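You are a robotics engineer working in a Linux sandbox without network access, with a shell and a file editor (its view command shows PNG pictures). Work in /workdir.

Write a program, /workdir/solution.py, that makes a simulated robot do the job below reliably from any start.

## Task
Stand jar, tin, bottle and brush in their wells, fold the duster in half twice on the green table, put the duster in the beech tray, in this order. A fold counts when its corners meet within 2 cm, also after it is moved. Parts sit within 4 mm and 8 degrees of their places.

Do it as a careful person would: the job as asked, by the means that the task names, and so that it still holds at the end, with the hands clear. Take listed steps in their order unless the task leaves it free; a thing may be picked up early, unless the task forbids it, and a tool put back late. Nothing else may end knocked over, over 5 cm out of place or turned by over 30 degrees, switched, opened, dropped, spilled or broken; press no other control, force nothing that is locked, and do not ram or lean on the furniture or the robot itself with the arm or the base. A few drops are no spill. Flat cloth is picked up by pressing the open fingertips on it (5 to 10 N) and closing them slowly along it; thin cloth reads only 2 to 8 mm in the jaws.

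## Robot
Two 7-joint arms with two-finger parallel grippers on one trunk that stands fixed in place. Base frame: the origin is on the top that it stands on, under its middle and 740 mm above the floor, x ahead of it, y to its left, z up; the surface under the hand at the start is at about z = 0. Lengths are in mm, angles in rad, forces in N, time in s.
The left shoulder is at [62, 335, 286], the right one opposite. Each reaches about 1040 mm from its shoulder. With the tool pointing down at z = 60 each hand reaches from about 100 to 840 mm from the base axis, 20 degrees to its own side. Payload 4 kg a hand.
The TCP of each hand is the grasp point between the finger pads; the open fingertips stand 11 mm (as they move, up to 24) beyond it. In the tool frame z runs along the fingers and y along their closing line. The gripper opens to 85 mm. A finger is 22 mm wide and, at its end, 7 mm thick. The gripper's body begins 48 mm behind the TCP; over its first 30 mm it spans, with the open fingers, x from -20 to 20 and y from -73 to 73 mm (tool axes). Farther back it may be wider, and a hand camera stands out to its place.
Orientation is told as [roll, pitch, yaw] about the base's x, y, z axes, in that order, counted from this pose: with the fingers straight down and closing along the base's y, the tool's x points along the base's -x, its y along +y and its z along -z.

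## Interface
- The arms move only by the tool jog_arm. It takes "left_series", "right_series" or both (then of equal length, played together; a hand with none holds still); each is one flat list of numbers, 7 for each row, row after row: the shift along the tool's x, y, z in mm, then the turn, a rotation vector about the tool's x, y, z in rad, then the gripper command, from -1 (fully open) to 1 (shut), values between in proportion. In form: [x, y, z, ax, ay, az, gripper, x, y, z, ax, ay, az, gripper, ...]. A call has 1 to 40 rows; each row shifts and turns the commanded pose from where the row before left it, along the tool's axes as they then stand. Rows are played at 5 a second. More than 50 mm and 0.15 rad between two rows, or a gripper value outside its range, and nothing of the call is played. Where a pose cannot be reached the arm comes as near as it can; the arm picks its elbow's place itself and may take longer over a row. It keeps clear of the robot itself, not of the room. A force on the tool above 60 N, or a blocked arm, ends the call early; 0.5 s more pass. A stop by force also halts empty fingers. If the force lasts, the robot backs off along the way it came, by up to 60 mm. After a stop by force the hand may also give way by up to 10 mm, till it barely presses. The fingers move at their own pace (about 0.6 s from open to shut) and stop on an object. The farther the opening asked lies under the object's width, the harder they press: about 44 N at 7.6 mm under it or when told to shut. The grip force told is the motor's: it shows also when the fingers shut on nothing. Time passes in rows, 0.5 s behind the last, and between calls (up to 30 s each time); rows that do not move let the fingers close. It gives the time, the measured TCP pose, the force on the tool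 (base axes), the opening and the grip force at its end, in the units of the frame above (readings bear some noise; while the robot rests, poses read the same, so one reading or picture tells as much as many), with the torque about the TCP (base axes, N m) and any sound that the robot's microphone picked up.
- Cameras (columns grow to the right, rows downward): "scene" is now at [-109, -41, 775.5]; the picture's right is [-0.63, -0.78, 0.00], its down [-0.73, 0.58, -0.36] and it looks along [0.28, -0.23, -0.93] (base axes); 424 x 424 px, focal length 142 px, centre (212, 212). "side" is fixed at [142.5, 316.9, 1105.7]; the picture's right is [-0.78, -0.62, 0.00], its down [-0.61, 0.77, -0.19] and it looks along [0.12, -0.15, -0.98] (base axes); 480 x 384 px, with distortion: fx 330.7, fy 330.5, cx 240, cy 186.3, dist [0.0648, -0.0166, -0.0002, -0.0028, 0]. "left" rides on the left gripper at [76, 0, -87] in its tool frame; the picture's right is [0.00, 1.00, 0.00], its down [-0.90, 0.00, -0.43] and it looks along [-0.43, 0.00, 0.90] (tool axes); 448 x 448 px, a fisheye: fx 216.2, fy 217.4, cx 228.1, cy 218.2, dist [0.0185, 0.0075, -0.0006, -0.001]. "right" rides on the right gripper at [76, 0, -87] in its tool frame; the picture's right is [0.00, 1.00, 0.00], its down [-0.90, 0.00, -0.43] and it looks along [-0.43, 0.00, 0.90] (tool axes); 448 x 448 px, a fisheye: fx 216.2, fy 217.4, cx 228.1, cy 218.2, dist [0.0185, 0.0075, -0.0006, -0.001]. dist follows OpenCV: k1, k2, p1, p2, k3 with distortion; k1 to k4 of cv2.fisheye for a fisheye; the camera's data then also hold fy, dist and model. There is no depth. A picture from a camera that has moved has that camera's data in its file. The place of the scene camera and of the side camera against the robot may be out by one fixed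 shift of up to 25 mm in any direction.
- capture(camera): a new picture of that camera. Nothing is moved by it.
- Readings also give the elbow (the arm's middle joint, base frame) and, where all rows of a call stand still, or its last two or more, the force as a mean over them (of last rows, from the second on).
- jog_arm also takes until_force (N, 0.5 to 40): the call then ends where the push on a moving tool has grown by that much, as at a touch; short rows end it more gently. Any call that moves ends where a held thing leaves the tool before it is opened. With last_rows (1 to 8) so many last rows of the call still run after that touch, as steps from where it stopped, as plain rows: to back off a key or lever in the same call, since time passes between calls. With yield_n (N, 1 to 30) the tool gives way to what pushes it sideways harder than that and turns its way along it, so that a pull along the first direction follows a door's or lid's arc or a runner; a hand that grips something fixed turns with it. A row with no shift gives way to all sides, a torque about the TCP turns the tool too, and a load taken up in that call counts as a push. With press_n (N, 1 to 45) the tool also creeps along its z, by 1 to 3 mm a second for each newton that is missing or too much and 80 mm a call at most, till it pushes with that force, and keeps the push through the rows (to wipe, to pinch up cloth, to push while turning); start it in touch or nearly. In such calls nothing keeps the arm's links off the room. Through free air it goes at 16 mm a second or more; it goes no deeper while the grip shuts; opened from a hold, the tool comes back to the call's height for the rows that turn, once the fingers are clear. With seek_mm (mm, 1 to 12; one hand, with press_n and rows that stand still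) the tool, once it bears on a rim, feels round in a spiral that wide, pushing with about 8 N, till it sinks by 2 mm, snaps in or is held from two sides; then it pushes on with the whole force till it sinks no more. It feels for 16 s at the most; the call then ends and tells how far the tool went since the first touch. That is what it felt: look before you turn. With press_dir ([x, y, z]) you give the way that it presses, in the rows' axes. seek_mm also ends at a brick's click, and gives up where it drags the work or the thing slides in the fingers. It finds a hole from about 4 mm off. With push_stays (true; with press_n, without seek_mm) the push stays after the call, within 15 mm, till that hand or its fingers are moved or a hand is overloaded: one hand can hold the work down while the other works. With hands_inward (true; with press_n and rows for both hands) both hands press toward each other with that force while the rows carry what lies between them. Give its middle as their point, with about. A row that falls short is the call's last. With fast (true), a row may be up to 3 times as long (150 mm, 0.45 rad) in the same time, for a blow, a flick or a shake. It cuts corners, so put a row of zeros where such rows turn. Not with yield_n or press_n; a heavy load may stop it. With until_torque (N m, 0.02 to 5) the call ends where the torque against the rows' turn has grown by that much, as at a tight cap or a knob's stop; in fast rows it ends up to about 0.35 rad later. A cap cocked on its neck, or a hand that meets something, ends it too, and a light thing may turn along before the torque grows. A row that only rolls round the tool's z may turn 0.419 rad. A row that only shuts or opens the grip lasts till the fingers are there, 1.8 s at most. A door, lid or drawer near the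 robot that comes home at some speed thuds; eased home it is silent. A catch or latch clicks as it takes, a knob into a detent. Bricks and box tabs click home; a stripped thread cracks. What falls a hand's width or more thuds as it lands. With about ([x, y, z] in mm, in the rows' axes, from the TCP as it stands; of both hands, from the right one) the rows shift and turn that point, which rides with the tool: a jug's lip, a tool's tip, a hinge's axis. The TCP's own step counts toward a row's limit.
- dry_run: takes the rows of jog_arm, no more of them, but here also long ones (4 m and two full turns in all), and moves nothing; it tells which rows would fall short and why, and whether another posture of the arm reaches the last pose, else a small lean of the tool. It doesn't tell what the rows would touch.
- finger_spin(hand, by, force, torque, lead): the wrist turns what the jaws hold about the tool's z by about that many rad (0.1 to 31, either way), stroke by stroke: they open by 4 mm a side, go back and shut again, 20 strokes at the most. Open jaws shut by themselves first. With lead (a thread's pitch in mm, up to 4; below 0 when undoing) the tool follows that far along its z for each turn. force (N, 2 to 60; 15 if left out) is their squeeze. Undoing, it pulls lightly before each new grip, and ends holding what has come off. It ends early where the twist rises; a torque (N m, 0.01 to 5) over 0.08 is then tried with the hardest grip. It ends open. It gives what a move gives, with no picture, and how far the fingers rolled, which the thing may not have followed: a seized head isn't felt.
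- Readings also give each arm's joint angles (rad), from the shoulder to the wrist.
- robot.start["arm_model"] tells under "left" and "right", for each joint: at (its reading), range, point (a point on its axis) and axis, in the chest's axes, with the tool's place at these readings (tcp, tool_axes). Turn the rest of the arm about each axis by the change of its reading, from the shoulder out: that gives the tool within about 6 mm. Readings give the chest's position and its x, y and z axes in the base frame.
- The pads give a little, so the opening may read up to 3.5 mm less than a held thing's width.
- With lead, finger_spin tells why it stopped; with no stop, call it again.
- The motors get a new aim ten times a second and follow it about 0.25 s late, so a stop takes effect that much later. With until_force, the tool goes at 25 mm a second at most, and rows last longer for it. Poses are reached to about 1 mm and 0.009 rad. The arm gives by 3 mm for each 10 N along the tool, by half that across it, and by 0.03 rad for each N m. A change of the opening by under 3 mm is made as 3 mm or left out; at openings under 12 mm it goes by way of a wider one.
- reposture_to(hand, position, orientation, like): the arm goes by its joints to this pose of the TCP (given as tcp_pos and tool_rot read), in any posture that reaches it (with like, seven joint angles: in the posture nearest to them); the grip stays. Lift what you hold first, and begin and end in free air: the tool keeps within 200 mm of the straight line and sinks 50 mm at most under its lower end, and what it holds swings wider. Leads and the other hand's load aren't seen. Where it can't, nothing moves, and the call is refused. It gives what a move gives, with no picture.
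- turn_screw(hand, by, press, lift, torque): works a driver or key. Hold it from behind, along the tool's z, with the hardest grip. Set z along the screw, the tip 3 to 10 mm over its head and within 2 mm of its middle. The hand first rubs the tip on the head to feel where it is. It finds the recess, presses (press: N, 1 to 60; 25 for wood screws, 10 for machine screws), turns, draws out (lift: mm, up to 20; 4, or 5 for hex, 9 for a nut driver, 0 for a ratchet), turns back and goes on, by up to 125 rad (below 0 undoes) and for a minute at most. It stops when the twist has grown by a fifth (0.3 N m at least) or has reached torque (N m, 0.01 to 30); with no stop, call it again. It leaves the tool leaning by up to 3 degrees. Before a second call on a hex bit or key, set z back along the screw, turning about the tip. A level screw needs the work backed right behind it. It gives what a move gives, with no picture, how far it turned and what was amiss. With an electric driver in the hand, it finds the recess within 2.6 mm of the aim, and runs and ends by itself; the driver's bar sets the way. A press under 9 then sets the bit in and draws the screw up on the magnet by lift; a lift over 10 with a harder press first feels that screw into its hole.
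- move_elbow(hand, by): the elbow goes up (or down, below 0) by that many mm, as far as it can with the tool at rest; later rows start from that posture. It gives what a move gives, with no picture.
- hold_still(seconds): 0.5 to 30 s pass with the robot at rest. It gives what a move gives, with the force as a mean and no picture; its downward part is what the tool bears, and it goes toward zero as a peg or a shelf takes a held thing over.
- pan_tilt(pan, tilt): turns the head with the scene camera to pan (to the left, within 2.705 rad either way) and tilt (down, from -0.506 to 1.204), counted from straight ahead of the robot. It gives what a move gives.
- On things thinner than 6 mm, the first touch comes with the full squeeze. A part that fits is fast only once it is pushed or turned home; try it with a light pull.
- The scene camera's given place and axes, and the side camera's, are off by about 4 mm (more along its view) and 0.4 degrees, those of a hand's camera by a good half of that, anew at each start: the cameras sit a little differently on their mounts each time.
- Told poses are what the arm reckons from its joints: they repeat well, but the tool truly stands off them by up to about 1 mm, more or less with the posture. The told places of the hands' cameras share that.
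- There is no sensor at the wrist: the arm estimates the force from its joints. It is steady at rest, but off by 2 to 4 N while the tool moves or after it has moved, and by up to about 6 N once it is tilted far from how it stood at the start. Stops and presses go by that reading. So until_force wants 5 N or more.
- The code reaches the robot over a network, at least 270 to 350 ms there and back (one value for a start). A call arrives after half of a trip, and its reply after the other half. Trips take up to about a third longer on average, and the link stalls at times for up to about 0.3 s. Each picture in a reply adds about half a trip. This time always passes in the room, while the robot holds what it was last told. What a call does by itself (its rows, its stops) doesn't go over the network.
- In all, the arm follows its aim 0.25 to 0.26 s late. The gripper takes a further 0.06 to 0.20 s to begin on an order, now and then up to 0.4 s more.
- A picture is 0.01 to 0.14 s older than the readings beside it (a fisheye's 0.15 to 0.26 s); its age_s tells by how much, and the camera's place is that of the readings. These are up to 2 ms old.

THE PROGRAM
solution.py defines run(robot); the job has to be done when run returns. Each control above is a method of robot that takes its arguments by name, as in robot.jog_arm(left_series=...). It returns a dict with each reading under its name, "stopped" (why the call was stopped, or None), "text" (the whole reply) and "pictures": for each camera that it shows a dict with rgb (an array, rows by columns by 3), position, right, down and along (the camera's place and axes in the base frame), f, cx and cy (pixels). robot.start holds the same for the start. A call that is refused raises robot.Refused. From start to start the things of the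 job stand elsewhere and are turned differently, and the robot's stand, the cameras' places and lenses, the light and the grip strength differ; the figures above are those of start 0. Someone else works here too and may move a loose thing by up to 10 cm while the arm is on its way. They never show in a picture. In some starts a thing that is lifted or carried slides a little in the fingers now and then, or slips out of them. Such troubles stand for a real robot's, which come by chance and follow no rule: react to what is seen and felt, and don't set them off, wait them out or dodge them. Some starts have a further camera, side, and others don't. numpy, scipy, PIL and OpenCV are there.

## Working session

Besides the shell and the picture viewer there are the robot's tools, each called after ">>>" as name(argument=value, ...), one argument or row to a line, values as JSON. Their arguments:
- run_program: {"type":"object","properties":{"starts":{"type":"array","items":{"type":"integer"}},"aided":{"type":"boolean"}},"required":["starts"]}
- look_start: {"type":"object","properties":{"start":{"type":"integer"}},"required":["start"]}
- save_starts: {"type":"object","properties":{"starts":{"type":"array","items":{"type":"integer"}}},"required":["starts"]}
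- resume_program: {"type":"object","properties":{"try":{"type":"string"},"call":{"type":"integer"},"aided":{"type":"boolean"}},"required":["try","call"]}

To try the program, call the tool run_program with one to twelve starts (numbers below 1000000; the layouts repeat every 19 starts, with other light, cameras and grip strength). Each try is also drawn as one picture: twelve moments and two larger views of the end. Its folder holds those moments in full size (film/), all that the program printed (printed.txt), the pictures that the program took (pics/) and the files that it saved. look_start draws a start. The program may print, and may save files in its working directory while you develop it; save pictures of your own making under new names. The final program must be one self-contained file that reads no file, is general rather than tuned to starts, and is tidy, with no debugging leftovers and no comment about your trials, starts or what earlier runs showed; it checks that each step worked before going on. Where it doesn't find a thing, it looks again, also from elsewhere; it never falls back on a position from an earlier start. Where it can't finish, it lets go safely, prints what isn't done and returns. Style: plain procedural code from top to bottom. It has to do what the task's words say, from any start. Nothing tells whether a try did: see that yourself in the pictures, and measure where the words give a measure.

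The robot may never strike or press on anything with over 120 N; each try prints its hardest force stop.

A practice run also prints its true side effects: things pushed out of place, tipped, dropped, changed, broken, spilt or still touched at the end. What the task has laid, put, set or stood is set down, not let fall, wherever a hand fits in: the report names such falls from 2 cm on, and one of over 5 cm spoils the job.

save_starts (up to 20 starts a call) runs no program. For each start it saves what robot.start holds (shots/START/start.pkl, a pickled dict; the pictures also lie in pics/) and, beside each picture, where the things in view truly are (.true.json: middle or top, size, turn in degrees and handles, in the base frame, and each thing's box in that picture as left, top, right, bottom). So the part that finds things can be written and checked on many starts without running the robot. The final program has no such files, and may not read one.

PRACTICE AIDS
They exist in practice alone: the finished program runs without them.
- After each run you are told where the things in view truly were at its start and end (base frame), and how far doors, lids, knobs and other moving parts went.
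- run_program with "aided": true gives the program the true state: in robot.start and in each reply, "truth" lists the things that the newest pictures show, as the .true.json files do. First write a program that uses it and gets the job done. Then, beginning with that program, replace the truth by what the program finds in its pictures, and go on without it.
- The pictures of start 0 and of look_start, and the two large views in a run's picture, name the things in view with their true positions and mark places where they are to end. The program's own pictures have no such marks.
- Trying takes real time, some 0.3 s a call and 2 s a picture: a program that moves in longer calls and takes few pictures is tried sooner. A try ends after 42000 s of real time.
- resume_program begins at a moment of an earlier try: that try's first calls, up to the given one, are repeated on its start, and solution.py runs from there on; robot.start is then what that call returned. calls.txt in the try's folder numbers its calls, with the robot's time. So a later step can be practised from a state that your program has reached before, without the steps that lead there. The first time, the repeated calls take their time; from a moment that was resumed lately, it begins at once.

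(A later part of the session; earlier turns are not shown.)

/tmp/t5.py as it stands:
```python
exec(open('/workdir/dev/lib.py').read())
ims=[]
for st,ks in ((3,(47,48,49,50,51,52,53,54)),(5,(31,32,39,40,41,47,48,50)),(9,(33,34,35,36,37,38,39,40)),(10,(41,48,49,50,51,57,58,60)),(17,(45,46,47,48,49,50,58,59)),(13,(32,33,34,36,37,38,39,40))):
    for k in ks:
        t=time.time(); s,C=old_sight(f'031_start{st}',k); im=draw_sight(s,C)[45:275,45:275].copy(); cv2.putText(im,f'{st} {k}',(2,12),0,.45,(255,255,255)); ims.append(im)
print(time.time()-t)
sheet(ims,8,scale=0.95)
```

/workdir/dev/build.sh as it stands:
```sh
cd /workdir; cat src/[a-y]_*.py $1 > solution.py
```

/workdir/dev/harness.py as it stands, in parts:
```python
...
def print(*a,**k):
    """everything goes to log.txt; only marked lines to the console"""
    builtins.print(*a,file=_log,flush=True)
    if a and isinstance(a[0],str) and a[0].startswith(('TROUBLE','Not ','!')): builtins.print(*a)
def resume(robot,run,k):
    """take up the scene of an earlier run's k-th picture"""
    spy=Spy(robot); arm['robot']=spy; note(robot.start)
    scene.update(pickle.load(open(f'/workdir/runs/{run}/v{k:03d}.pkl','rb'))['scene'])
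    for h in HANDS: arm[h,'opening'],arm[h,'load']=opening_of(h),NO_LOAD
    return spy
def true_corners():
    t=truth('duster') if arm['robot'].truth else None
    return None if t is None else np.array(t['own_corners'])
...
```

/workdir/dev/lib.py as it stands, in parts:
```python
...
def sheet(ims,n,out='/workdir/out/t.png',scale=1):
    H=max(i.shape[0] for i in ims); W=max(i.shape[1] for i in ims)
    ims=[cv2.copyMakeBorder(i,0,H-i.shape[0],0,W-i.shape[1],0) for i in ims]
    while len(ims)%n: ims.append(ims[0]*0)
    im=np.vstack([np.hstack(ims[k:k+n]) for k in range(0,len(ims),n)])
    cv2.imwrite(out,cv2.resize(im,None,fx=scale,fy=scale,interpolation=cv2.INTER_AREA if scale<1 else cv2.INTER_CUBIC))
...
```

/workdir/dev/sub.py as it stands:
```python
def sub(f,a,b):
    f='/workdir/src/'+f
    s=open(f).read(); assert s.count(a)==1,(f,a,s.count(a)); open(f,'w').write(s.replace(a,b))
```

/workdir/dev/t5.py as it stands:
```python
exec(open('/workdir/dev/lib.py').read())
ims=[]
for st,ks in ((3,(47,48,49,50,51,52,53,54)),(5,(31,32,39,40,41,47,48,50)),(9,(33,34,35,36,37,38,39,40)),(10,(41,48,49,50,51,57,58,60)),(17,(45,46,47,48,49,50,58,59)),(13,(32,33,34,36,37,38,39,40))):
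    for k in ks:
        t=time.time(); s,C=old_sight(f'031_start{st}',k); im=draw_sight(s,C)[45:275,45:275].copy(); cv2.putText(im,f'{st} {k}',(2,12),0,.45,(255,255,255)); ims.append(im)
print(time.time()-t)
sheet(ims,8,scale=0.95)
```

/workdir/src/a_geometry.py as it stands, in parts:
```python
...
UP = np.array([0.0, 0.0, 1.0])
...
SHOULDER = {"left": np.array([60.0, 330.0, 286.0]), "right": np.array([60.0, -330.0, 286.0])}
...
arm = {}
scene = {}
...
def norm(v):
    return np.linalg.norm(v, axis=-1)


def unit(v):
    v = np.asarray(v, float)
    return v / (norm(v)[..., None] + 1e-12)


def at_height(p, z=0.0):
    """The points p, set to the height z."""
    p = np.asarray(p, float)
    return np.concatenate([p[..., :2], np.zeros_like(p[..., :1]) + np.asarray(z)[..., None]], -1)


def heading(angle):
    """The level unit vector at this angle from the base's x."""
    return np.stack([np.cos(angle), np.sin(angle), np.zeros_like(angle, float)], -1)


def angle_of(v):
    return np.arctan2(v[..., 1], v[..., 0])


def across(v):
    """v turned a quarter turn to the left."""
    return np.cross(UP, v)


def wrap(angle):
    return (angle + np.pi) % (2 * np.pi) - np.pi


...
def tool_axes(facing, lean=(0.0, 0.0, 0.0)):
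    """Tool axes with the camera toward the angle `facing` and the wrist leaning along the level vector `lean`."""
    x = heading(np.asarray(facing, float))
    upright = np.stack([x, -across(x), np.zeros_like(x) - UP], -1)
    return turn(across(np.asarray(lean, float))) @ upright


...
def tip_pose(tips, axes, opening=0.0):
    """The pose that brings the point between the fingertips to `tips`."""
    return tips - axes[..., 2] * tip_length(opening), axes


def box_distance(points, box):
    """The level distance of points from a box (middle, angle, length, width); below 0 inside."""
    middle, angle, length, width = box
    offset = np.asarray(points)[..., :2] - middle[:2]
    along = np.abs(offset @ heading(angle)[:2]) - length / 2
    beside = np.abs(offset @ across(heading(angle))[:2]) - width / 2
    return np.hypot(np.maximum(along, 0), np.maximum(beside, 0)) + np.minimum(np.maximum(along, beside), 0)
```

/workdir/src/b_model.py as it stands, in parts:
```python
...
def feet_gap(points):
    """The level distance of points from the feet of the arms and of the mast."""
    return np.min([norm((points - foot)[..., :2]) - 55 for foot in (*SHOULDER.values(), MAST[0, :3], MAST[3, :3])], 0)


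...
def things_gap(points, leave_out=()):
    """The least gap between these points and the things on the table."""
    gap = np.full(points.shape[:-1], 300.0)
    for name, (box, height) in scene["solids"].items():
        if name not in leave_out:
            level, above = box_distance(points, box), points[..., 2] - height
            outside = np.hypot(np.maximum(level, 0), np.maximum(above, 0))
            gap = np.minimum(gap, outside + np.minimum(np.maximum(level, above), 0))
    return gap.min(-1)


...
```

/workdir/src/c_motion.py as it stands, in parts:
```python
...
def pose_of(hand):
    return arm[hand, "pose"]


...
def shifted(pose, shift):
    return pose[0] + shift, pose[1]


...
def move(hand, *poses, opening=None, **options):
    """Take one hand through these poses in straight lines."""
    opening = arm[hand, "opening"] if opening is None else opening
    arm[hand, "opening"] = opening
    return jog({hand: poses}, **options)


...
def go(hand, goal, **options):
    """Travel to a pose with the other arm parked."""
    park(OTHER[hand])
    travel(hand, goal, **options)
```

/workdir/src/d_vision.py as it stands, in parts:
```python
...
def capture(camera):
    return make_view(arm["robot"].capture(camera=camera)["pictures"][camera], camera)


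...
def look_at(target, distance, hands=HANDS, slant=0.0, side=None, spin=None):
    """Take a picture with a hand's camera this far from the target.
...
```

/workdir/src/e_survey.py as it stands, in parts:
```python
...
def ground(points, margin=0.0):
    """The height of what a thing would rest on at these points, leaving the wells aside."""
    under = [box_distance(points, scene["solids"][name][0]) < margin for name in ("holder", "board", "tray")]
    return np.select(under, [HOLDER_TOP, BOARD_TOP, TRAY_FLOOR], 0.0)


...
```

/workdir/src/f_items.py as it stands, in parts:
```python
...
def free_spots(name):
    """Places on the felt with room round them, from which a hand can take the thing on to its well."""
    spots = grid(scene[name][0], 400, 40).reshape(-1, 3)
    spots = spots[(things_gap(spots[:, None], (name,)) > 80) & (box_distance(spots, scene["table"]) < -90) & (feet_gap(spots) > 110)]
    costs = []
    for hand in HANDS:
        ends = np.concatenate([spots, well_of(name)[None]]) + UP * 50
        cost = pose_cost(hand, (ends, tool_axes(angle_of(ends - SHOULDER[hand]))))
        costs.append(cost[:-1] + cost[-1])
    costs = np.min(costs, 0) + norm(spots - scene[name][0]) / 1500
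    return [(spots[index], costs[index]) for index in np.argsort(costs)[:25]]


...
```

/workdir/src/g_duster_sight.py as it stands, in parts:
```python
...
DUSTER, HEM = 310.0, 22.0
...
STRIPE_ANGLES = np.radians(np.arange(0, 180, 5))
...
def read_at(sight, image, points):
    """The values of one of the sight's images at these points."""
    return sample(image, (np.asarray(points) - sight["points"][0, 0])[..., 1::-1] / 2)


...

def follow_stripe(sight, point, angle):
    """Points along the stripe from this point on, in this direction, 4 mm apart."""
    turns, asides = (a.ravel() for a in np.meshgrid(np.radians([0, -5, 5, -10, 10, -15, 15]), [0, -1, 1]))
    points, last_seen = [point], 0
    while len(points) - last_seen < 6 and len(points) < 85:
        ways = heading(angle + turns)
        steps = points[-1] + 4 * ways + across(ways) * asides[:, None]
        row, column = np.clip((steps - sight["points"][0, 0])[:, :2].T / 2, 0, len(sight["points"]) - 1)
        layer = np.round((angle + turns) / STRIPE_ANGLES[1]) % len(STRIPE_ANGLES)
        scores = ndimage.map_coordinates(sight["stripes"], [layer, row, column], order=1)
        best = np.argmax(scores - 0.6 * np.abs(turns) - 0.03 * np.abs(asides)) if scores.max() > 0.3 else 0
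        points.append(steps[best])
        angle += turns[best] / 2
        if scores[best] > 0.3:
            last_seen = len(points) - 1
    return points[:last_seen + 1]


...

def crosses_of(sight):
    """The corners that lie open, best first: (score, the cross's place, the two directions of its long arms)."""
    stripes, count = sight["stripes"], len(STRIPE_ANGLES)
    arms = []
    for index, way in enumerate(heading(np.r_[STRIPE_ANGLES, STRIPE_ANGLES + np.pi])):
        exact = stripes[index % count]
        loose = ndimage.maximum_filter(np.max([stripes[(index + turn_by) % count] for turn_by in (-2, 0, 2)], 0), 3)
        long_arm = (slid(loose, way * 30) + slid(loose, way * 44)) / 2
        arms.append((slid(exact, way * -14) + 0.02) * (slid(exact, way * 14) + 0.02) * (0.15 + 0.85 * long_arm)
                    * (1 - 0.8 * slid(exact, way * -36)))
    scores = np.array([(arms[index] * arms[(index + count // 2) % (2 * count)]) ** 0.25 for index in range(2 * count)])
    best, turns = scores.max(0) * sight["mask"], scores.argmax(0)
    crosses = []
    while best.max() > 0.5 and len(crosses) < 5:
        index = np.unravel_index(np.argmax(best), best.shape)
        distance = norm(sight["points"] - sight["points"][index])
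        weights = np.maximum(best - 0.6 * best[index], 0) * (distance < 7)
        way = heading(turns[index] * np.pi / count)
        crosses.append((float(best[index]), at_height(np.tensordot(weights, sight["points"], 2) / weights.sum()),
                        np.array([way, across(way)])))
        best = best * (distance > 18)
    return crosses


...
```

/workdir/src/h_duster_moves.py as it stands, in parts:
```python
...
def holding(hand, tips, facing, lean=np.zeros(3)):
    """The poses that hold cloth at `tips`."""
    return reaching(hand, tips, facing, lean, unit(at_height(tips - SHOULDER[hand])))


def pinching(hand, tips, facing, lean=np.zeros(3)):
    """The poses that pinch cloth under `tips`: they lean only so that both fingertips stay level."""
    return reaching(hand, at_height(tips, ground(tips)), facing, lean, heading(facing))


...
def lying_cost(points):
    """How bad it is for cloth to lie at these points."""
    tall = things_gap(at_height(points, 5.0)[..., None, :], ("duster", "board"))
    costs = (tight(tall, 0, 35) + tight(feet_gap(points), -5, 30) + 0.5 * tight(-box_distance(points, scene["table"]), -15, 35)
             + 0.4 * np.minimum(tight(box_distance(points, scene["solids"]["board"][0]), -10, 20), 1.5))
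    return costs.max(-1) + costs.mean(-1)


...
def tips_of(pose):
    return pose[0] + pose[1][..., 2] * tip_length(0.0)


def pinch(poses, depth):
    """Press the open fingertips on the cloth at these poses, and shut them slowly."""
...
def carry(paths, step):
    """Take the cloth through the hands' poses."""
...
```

>>> resume_program(
  try="031_start9",
  call=187,
  aided=true,
)

```text
start 9: the program ran to its end; ended at 1347 s after 208 calls; force stops 0; side effects: none; picture: runs/032_start9/film.png
truly, at the start (base frame, mm): oak holder middle [246.0, 18.0, 14.0], turned 58.0 degrees; beeswax jar middle [361.0, -27.0, 35.0], turned 114.0 degrees; polish tin middle [276.0, -83.0, 43.0], turned -30.0 degrees; oil bottle middle [410.0, -137.0, 15.0], turned -135.0 degrees; stubby brush middle [435.0, -33.0, 53.0], turned -133.0 degrees; duster middle [639.0, 600.0, 24.0], its own corners [[613.0, 649.0, 6.0], [717.0, 640.0, 4.0], [720.0, 562.0, 1.0], [525.0, 562.0, 11.0]], 20% lying open; green table top [230.0, 209.0, 0.0], turned 45.0 degrees; beech tray top [736.0, 378.0, 4.0], turned 44.0 degrees; polish board middle [371.0, -46.0, 4.0], turned 45.0 degrees; beech tray middle [736.0, 378.0, 13.0], turned 44.0 degrees
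truly, at the end (base frame, mm): oak holder middle [243.0, 11.0, 14.0], turned 56.0 degrees; beeswax jar middle [204.0, -45.0, 35.0], turned 155.0 degrees; polish tin middle [236.0, 1.0, 43.0], turned 70.0 degrees; oil bottle middle [263.0, 40.0, 50.0], turned -94.0 degrees; stubby brush middle [288.0, 76.0, 53.0], turned -118.0 degrees; duster middle [424.0, 305.0, 4.0], its own corners [[222.0, 254.0, 1.0], [414.0, 479.0, 11.0], [632.0, 337.0, 10.0], [459.0, 107.0, 11.0]], 91% lying open; green table top [230.0, 209.0, 0.0], turned 45.0 degrees; beech tray top [736.0, 378.0, 4.0], turned 44.0 degrees; polish board middle [371.0, -45.0, 4.0], turned 45.0 degrees
! B v2 lean [0.5, 0.5] lead,side,trail,side [295. 292. 301. 308.] z [ 1.  5. 12.  1.] crosses 4 area 0.94
TROUBLE the duster is not in the right hand
! A v9 lean [0.0, 0.0] lead,side,trail,side [294. 305. 311. 291.] z [12.  1.  3. 10.] crosses 3 area 0.96
! D v10 lean [0.3, 0.3] lead,side,trail,side [304. 286. 305. 303.] z [ 1.  7. 12.  1.] crosses 4 area 1.0
TROUBLE the duster is not in the right hand
! F v16 lean [0.0, 0.0] lead,side,trail,side [304. 269. 283. 309.] z [1. 6. 1. 1.] crosses 3 area 0.98
! B v17 lean [0.5, 0.5] lead,side,trail,side [311. 291. 283. 310.] z [ 1.  3. 10.  1.] crosses 4 area 0.98
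TROUBLE the duster is not in the right hand
! A v23 lean [0.0, 0.0] lead,side,trail,side [273. 275. 306. 289.] z [ 1.  1.  7. 12.] crosses 3 area 1.0
! D v24 lean [0.3, 0.3] lead,side,trail,side [289. 288. 296. 290.] z [12. 12.  1.  1.] crosses 4 area 0.99
! E v25 lean [0.4, 0.4] lead,side,trail,side [253. 272. 295. 293.] z [10.  1.  1.  1.] crosses 3 area 0.97
! F v26 lean [0.0, 0.0] lead,side,trail,side [296. 260. 288. 279.] z [ 1. 11. 10. 11.] crosses 3 area 0.93
```

```bash
cd /workdir; grep -h "before\|taut\|jog_arm" $(ls -d runs/* | tail -1)/log.txt | cut -c1-220 | head -20
```

```text
before [[1.6, -0.8, -1.8], [0.0, 1.7, -0.7]] 206
taut [[2.4, -2.6, -1.2], [-2.0, 3.3, -0.5]] 275 [2.5, 2.5]
before [[1.2, -1.1, -1.8], [-0.5, 1.7, -0.5]] 256
taut [[1.4, -1.5, -1.4], [0.6, 2.8, 0.1]] 265 [2.5, 1.6]
before [[1.3, -0.5, -2.8], [-0.3, 2.2, -0.7]] 260
taut [[0.6, -0.2, -2.9], [1.0, 2.2, -0.6]] 265 [2.5, 2.5]
before [[-4.7, -8.0, -2.3], [4.8, 8.3, -1.6]] 237
taut [[-1.9, -4.9, -1.4], [2.5, 5.3, -1.3]] 228 [2.5, 1.6]
before [[2.2, 0.2, -2.6], [-0.9, 2.8, -0.2]] 263
taut [[-0.1, -1.5, -1.8], [1.7, 3.8, -0.2]] 268 [2.5, 2.5]
```

```bash
cd /workdir; grep -v "^   true\|^sight" runs/032_start9/log.txt | cut -c1-200 | head -48; cat dev/sights.py
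```

```text
pair 0.59 [[310.0, 178.0, 0.0], [516.0, 10.0, 0.0]] -> [[267.0, 511.0, 11.0], [213.0, 209.0, 11.0]] [-0.98  0.17  0.  ]
pressed {'left': -1.0, 'right': -1.0} [[-0.2, -0.3, 4.9], [-1.5, 0.5, 5.2]]
shut [(2.5, 0.4), (2.5, 3.5)]
lifted [2.5, 2.5]
before [[1.6, -0.8, -1.8], [0.0, 1.7, -0.7]] 206
taut [[2.4, -2.6, -1.2], [-2.0, 3.3, -0.5]] 275 [2.5, 2.5]
! B v2 lean [0.5, 0.5] lead,side,trail,side [295. 292. 301. 308.] z [ 1.  5. 12.  1.] crosses 4 area 0.94
pair 1.07 [[203.0, 231.0, 0.0], [452.0, 172.0, 0.0]] -> [[266.0, 507.0, 11.0], [214.0, 213.0, 11.0]] [-0.98  0.17  0.  ]
pressed {'left': -1.0, 'right': -1.0} [[1.1, -2.2, 7.0], [-1.1, 0.5, 5.7]]
shut [(4.7, 3.0), (0.0, 2.6)]
lifted [2.5, 0.0]
TROUBLE the duster is not in the right hand
pair 1.21 [[484.0, 428.0, 0.0], [439.0, 177.0, 0.0]] -> [[685.0, 222.0, 11.0], [515.0, 18.0, 11.0]] [ 0.77 -0.64  0.  ]
pressed {'left': -1.0, 'right': -1.0} [[0.7, -2.5, 5.4], [-0.6, 0.1, 5.5]]
shut [(2.5, 3.0), (1.9, 3.4)]
lifted [2.5, 1.9]
before [[1.2, -1.1, -1.8], [-0.5, 1.7, -0.5]] 256
taut [[1.4, -1.5, -1.4], [0.6, 2.8, 0.1]] 265 [2.5, 1.6]
! A v9 lean [0.0, 0.0] lead,side,trail,side [294. 305. 311. 291.] z [12.  1.  3. 10.] crosses 3 area 0.96
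pair 0.23 [[536.0, 413.0, 0.0], [334.0, 221.0, 0.0]] -> [[409.0, 466.0, 11.0], [231.0, 254.0, 11.0]] [-0.77  0.64  0.  ]
pressed {'left': -1.0, 'right': -1.0} [[-0.3, -0.1, 5.0], [-1.3, -0.4, 5.8]]
shut [(8.4, 3.1), (6.5, 3.5)]
lifted [2.5, 2.5]
! D v10 lean [0.3, 0.3] lead,side,trail,side [304. 286. 305. 303.] z [ 1.  7. 12.  1.] crosses 4 area 1.0
pair 0.6 [[589.0, 300.0, 0.0], [444.0, 92.0, 0.0]] -> [[663.0, 239.0, 11.0], [497.0, 41.0, 11.0]] [ 0.77 -0.64  0.  ]
pressed {'left': -1.0, 'right': -1.0} [[-0.7, -1.5, 6.2], [0.3, 1.3, 5.6]]
shut [(1.9, 3.8), (0.0, 3.4)]
lifted [1.9, 0.0]
TROUBLE the duster is not in the right hand
pair 0.26 [[400.0, 480.0, 0.0], [235.0, 258.0, 0.0]] -> [[409.0, 466.0, 11.0], [231.0, 254.0, 11.0]] [-0.77  0.64  0.  ]
pressed {'left': -1.0, 'right': -1.0} [[-0.1, -1.6, 5.6], [-0.7, 0.7, 6.0]]
shut [(2.8, 3.2), (2.5, 3.2)]
lifted [2.8, 2.5]
! F v16 lean [0.0, 0.0] lead,side,trail,side [304. 269. 283. 309.] z [1. 6. 1. 1.] crosses 3 area 0.98
pair 0.69 [[395.0, 465.0, 0.0], [232.0, 262.0, 0.0]] -> [[405.0, 462.0, 11.0], [235.0, 258.0, 11.0]] [-0.77  0.64  0.  ]
pressed {'left': -1.0, 'right': -1.0} [[0.2, -1.5, 5.2], [0.0, 0.6, 5.1]]
shut [(2.5, 1.3), (2.5, 4.0)]
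lifted [2.5, 2.5]
before [[1.3, -0.5, -2.8], [-0.3, 2.2, -0.7]] 260
taut [[0.6, -0.2, -2.9], [1.0, 2.2, -0.6]] 265 [2.5, 2.5]
! B v17 lean [0.5, 0.5] lead,side,trail,side [311. 291. 283. 310.] z [ 1.  3. 10.  1.] crosses 4 area 0.98
pair 0.28 [[388.0, 472.0, 0.0], [215.0, 278.0, 0.0]] -> [[403.0, 459.0, 11.0], [237.0, 261.0, 11.0]] [-0.77  0.64  0.  ]
pressed {'left': -1.0, 'right': -1.0} [[-0.4, -3.9, 8.6], [0.6, -0.3, 5.5]]
shut [(2.5, 5.7), (0.0, 4.0)]
lifted [2.5, 0.0]
TROUBLE the duster is not in the right hand
pair 1.45 [[226.0, 290.0, 0.0], [423.0, 106.0, 0.0]] -> [[387.0, 415.0, 11.0], [253.0, 185.0, 11.0]] [-0.87  0.5   0.  ]
pressed {'left': -1.0, 'right': -1.0} [[-2.4, -1.0, 10.5], [-0.8, 0.3, 6.2]]
exec(open('/workdir/dev/lib.py').read())
ims=[]; n=int(sys.argv[1]); sc=float(sys.argv[2])
for run in sys.argv[3:]:
    fs=sorted(glob.glob(f'runs/{run}/s[0-9]*.png'))[:2*n]
    row=[cv2.imread(f)[40:280,40:280] for f in fs]
    for im,f in zip(row,fs): cv2.putText(im,run.split('start')[1]+' '+f[-7:-4],(2,12),0,.45,(255,255,255))
    while len(row)%n: row.append(np.zeros((240,240,3),np.uint8))
    ims+=row
sheet(ims,n,scale=sc)
```

```bash
cd /workdir; python3 dev/sights.py 5 1.1 032_start9
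```

```text
(no output)
```

View /workdir/out/t.png

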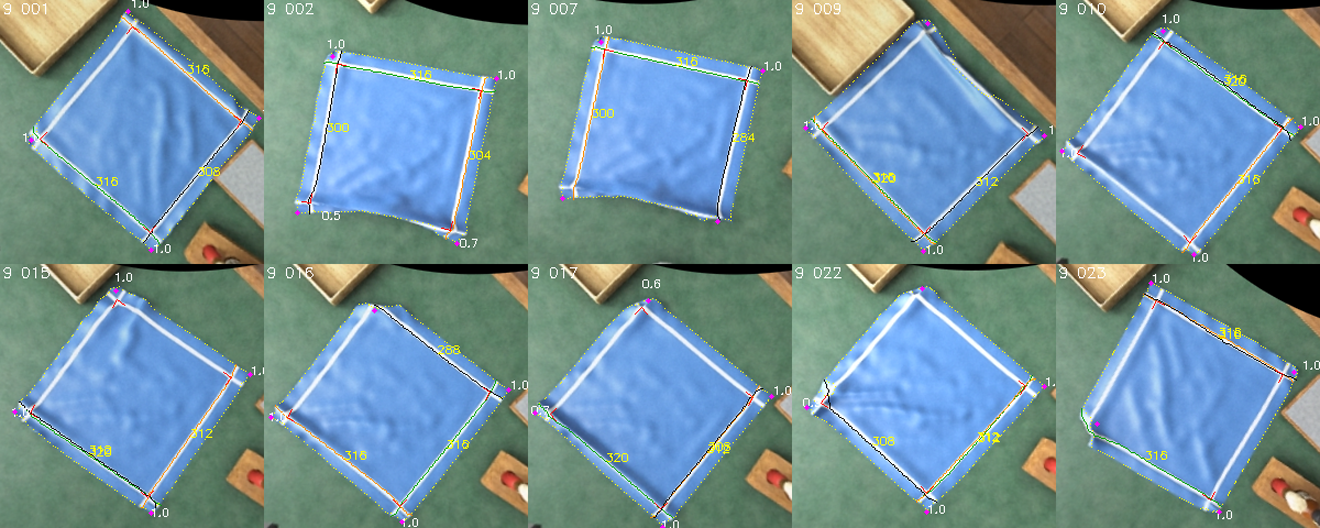

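```bash
cd /workdir; tail -2 runs/032_start9/calls.txt; ls runs/032_start9/v*.pkl | tail -1; cat > dev/x7.py <<'E'
def run(robot):
    spy=resume(robot,'032_start9',26); spy.quiet=True
    def state(tag):
        v=look_at(scene['solids']['duster'][0][0],400,['left']); C=true_corners(); print('!',tag,C[:,2],norm(C-np.roll(C,-1,0)).round()); return C
    C=state('first'); mid=C.mean(0)
    for i in range(4):
        v=look_at(C[i],150,['left'],slant=0.75,side=angle_of(C[i]-mid)+1.2); cv2.imwrite(f'c{i}.png',v['rgb'][60:330,90:360,::-1])
    for i,mode in ((1,'press'),(2,'wipe'),(3,'wipe light')):
        out=unit(at_height(C[i]-mid)); h='left'
        f=min(angle_of(out)+np.arange(4)*np.pi/2,key=lambda f:abs(wrap(f-angle_of(C[i]-SHOULDER[h]))))
        a=at_height(C[i]+out*(2 if mode=='press' else -25))
        P=lambda p,z:tip_pose(at_height(p,z),tool_axes(f),0.)
        go(h,P(a,60),opening=0.)
        z={'press':0.,'wipe':1.,'wipe light':4.}[mode]
        move(h,P(a,z),P(a,z),P(a,z),step=15); print('! force',arm['readings']['left_contact_force'],tips_of(pose_of(h)).round(1))
        if mode!='press': move(h,P(a+out*45,z),step=10)
        move(h,shifted(pose_of(h),UP*60))
        state(mode)
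    for i in range(4):
        v=look_at(C[i],150,['left'],slant=0.75,side=angle_of(C[i]-mid)+1.2); cv2.imwrite(f'd{i}.png',v['rgb'][60:330,90:360,::-1])
E
sh dev/build.sh "dev/harness.py dev/x7.py"
```

```text
394 1346.7 s jog_arm
395 1347.0 s capture
runs/032_start9/v026.pkl
```

>>> resume_program(
  try="032_start9",
  call=395,
  aided=true,
)

```text
start 9: the program ran to its end; ended at 1418 s after 35 calls; force stops 0; side effects: none; picture: runs/033_start9/film.png
truly, at the start (base frame, mm): oak holder middle [246.0, 18.0, 14.0], turned 58.0 degrees; beeswax jar middle [361.0, -27.0, 35.0], turned 114.0 degrees; polish tin middle [276.0, -83.0, 43.0], turned -30.0 degrees; oil bottle middle [410.0, -137.0, 15.0], turned -135.0 degrees; stubby brush middle [435.0, -33.0, 53.0], turned -133.0 degrees; duster middle [639.0, 600.0, 24.0], its own corners [[613.0, 649.0, 6.0], [717.0, 640.0, 4.0], [720.0, 562.0, 1.0], [525.0, 562.0, 11.0]], 20% lying open; green table top [230.0, 209.0, 0.0], turned 45.0 degrees; beech tray top [736.0, 378.0, 4.0], turned 44.0 degrees; polish board middle [371.0, -46.0, 4.0], turned 45.0 degrees; beech tray middle [736.0, 378.0, 13.0], turned 44.0 degrees
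truly, at the end (base frame, mm): oak holder middle [243.0, 11.0, 14.0], turned 56.0 degrees; beeswax jar middle [204.0, -45.0, 35.0], turned 155.0 degrees; polish tin middle [236.0, 1.0, 43.0], turned 70.0 degrees; oil bottle middle [263.0, 40.0, 50.0], turned -94.0 degrees; stubby brush middle [288.0, 76.0, 53.0], turned -118.0 degrees; duster middle [443.0, 305.0, 2.0], its own corners [[224.0, 267.0, 1.0], [423.0, 488.0, 1.0], [659.0, 343.0, 9.0], [479.0, 98.0, 11.0]], 97% lying open; green table top [230.0, 209.0, 0.0], turned 45.0 degrees; beech tray top [760.0, 391.0, 4.0], turned 42.0 degrees; polish board middle [371.0, -45.0, 4.0], turned 45.0 degrees; beech tray middle [760.0, 391.0, 13.0], turned 42.0 degrees
! first [ 1. 11. 10. 11.] [296. 260. 288. 279.]
[ WARN:0@1177.264] global loadsave.cpp:1063 imwrite_ Unsupported depth image for selected encoder is fallbacked to CV_8U.
! force [0.2, -2.5, 4.6] [414.3 481.4   2.6]
! press [ 1.  4. 10. 11.] [298. 267. 288. 280.]
! force [1.8, -0.5, -0.3] [607.7 332.7   2. ]
! wipe [ 1.  1.  8. 11.] [297. 277. 298. 298.]
! force [1.2, -1.4, -0.7] [456.1 131.7   3.8]
! wipe light [ 1.  1.  9. 11.] [297. 277. 304. 306.]
```

```bash
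cd /workdir; python3 - <<'E'
exec(open('/workdir/dev/lib.py').read())
r=sorted(glob.glob('runs/*'))[-1]
sheet([cv2.imread(f'{r}/{p}{i}.png') for p in 'cd' for i in range(4)],4,scale=1.4)
E
```

```text
(no output)
```

View /workdir/out/t.png

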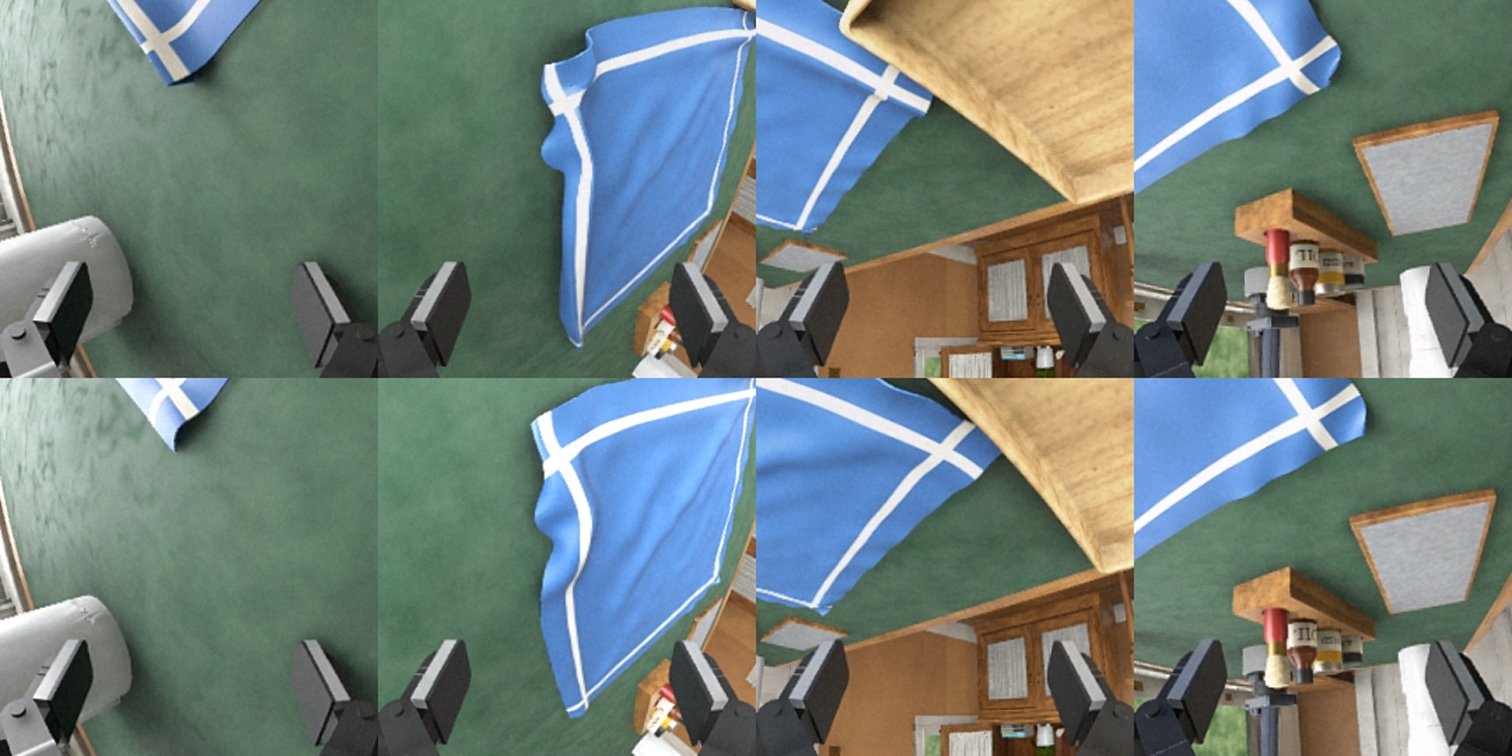

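```bash
cd /workdir; tail -1 runs/033_start9/calls.txt; ls runs/033_start9/v*.pkl | tail -1; cat > dev/x7.py <<'E'
def run(robot):
    spy=resume(robot,'032_start9',26); spy.quiet=True
    def state(tag):
        v=look_at(scene['solids']['duster'][0][0],400,['left']); C=true_corners(); print('!',tag,C[:,2],norm(C-np.roll(C,-1,0)).round()); return C
    C=state('first'); mid=C.mean(0); h='left'
    a=at_height(C[0]+unit(mid-C[0])*70); f=angle_of(a-SHOULDER[h])
    pinch({h:pinching(h,a,np.array(f))},1.0)
    top=np.array([430,260,480.])
    carry({h:holding(h,np.linspace(a+UP*60,top,5),np.full(5,f))},35)
    scene['park']['left']=pose_of(h); del scene['solids']['duster']
    look_at(at_height(top,150),260,['right'],slant=0.75,side=-1.57)
    C=true_corners(); print('! hanging',C.tolist())
    for i in (1,2,3):
        try:
            v=look_at(C[i],150,['right'],slant=0.75,side=-1.57); cv2.imwrite(f'c{i}.png',v['rgb'][...,::-1].clip(0,255).astype(np.uint8))
        except Trouble as t: print('!',t)
    v=capture('scene'); cv2.imwrite(f'c0.png',v['rgb'][...,::-1].clip(0,255).astype(np.uint8))
E
sh dev/build.sh "dev/harness.py dev/x7.py"
```

```text
430 1417.5 s capture
runs/033_start9/v012.pkl
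```

>>> resume_program(
  try="032_start9",
  call=395,
  aided=true,
)

```text
start 9: the program ran to its end; ended at 1381 s after 18 calls; force stops 0; side effects: flannel is still touched; picture: runs/034_start9/film.png
truly, at the start (base frame, mm): oak holder middle [246.0, 18.0, 14.0], turned 58.0 degrees; beeswax jar middle [361.0, -27.0, 35.0], turned 114.0 degrees; polish tin middle [276.0, -83.0, 43.0], turned -30.0 degrees; oil bottle middle [410.0, -137.0, 15.0], turned -135.0 degrees; stubby brush middle [435.0, -33.0, 53.0], turned -133.0 degrees; duster middle [639.0, 600.0, 24.0], its own corners [[613.0, 649.0, 6.0], [717.0, 640.0, 4.0], [720.0, 562.0, 1.0], [525.0, 562.0, 11.0]], 20% lying open; green table top [230.0, 209.0, 0.0], turned 45.0 degrees; beech tray top [736.0, 378.0, 4.0], turned 44.0 degrees; polish board middle [371.0, -46.0, 4.0], turned 45.0 degrees; beech tray middle [736.0, 378.0, 13.0], turned 44.0 degrees
truly, at the end (base frame, mm): oak holder middle [243.0, 11.0, 14.0], turned 56.0 degrees; beeswax jar middle [204.0, -45.0, 35.0], turned 155.0 degrees; polish tin middle [236.0, 1.0, 43.0], turned 70.0 degrees; oil bottle middle [263.0, 40.0, 50.0], turned -94.0 degrees; stubby brush middle [288.0, 76.0, 53.0], turned -118.0 degrees; duster middle [450.0, 259.0, 336.0], its own corners [[383.0, 235.0, 447.0], [422.0, 235.0, 238.0], [464.0, 325.0, 159.0], [488.0, 201.0, 299.0]], 13% lying open; green table top [230.0, 209.0, 0.0], turned 45.0 degrees; beech tray top [736.0, 378.0, 4.0], turned 44.0 degrees; polish board middle [371.0, -45.0, 4.0], turned 45.0 degrees
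! first [ 1. 11. 10. 11.] [296. 260. 288. 279.]
! hanging [[382.0, 235.0, 447.0], [427.0, 237.0, 238.0], [473.0, 328.0, 160.0], [481.0, 186.0, 303.0]]
```

```bash
cd /workdir; python3 - <<'E'
exec(open('/workdir/dev/lib.py').read())
r=sorted(glob.glob('runs/*'))[-1]
sheet([cv2.imread(f) for f in sorted(glob.glob(f'{r}/c?.png'))],4,scale=1.0)
E
```

```text
(no output)
```

View /workdir/out/t.png

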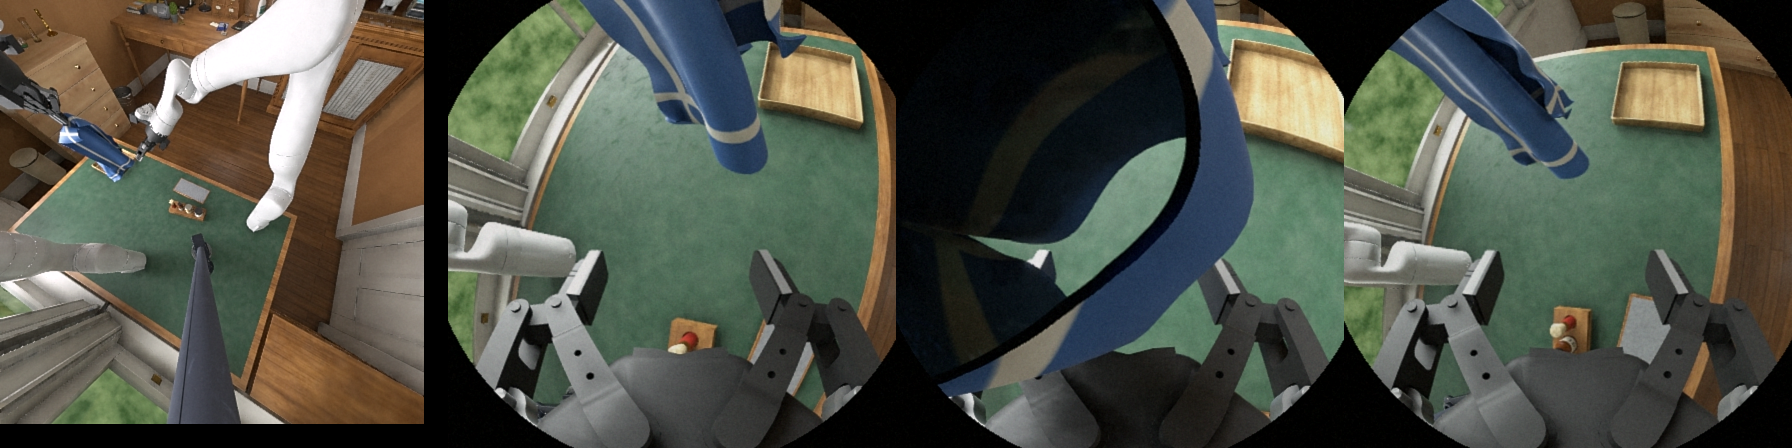

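```bash
cd /workdir; cat > /tmp/e.py <<'E'
exec(open('/workdir/dev/sub.py').read())
# tray as a ring of walls
sub('b_model.py','''            level, above = box_distance(points, box), points[..., 2] - height
''','''            level, above = box_distance(points, box), points[..., 2] - height
            if name == "tray":
                level = np.maximum(level, -5 - level)
''')
sub('f_items.py','''    spots = spots[(things_gap(spots[:, None], (name,)) > 80) & (box_distance(spots, scene["table"]) < -90) & (feet_gap(spots) > 110)]
''','''    spots = spots[(things_gap(spots[:, None], (name,)) > 80) & (ground(spots) == 0)
                  & (box_distance(spots, scene["table"]) < -90) & (feet_gap(spots) > 110)]
''')
sub('h_duster_moves.py','''    tall = things_gap(at_height(points, 5.0)[..., None, :], ("duster", "board"))
''','''    tall = np.min([box_distance(points, scene["solids"][name][0]) for name in ("holder", "tray")], 0)
''')
s=open('src/g_duster_sight.py').read()
a=s.index('def follow_stripe'); b=s.index('def crosses_of')
s=s[:a]+'''def follow_stripe(sight, ridges, point, angle):
    """Points along the stripe from this point on, in this direction, 4 mm apart."""
    turns, asides = (a.ravel() for a in np.meshgrid(np.radians([0, -5, 5, -10, 10, -15, 15]), [0, -1, 1]))
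    points, last_seen = [point], 0
    while len(points) - last_seen < 6 and len(points) < 85:
        ways = heading(angle + turns)
        steps = points[-1] + 4 * ways + across(ways) * asides[:, None]
        row, column = np.clip((steps - sight["points"][0, 0])[:, :2].T / 2, 0, len(sight["points"]) - 1)
        layer = np.round((angle + turns) / STRIPE_ANGLES[1]) % len(STRIPE_ANGLES)
        scores = ndimage.map_coordinates(ridges, [layer, row, column], order=1)
        best = np.argmax(scores - 0.25 * np.abs(turns) - 0.01 * np.abs(asides)) if scores.max() > 0.33 else 0
        points.append(steps[best])
        angle += turns[best] / 2
        if scores[best] > 0.33:
            last_seen = len(points) - 1
    return points[:last_seen + 1]


def straight_part(trace):
    """The longest part of a trace that keeps to one direction."""
    ways = unit(trace[4:] - trace[:-4])
    for count in range(min(len(ways), int(DUSTER / 4) - 2), 0, -1):
        for first in range(len(ways) - count + 1):
            part = trace[first:first + count + 4]
            if (ways[first:first + count] @ unit(part[-1] - part[0])).min() > 0.85:
                return part
    return trace


def traces_of(sight):
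    """The visible pieces of stripe, longest first, each as a row of points 4 mm apart."""
    ridges = np.array([cv2.GaussianBlur(layer, (0, 0), 1.3) for layer in sight["stripes"]])
    strength = ridges.max(0) * ndimage.binary_dilation(sight["mask"], iterations=3)
    unused, traces = np.ones_like(strength), []
    for _ in range(30):
        index = np.unravel_index(np.argmax(strength * unused), strength.shape)
        if strength[index] * unused[index] < 0.55:
            break
        angle = np.angle(np.sum(ridges[(slice(None), *index)] ** 2 * np.exp(2j * STRIPE_ANGLES))) / 2
        point = at_height(sight["points"][index])
        trace = follow_stripe(sight, ridges, point, angle + np.pi)[::-1] + follow_stripe(sight, ridges, point, angle)[1:]
        trace = straight_part(np.array(trace))
        if len(trace) > 10 and read_at(sight, unused, trace).mean() > 0.4 and read_at(sight, strength, trace).mean() > 0.55:
            traces.append(trace)
        for near in (point, *trace):
            cv2.circle(unused, tuple(int(v) for v in np.round((near - sight["points"][0, 0])[1::-1] / 2)), 4, 0, -1)
    return sorted(traces, key=len, reverse=True)


'''+s[b:]
open('src/g_duster_sight.py','w').write(s)
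E
python3 /tmp/e.py; python3 dev/t5.py
```

```text
0.3637092113494873
```

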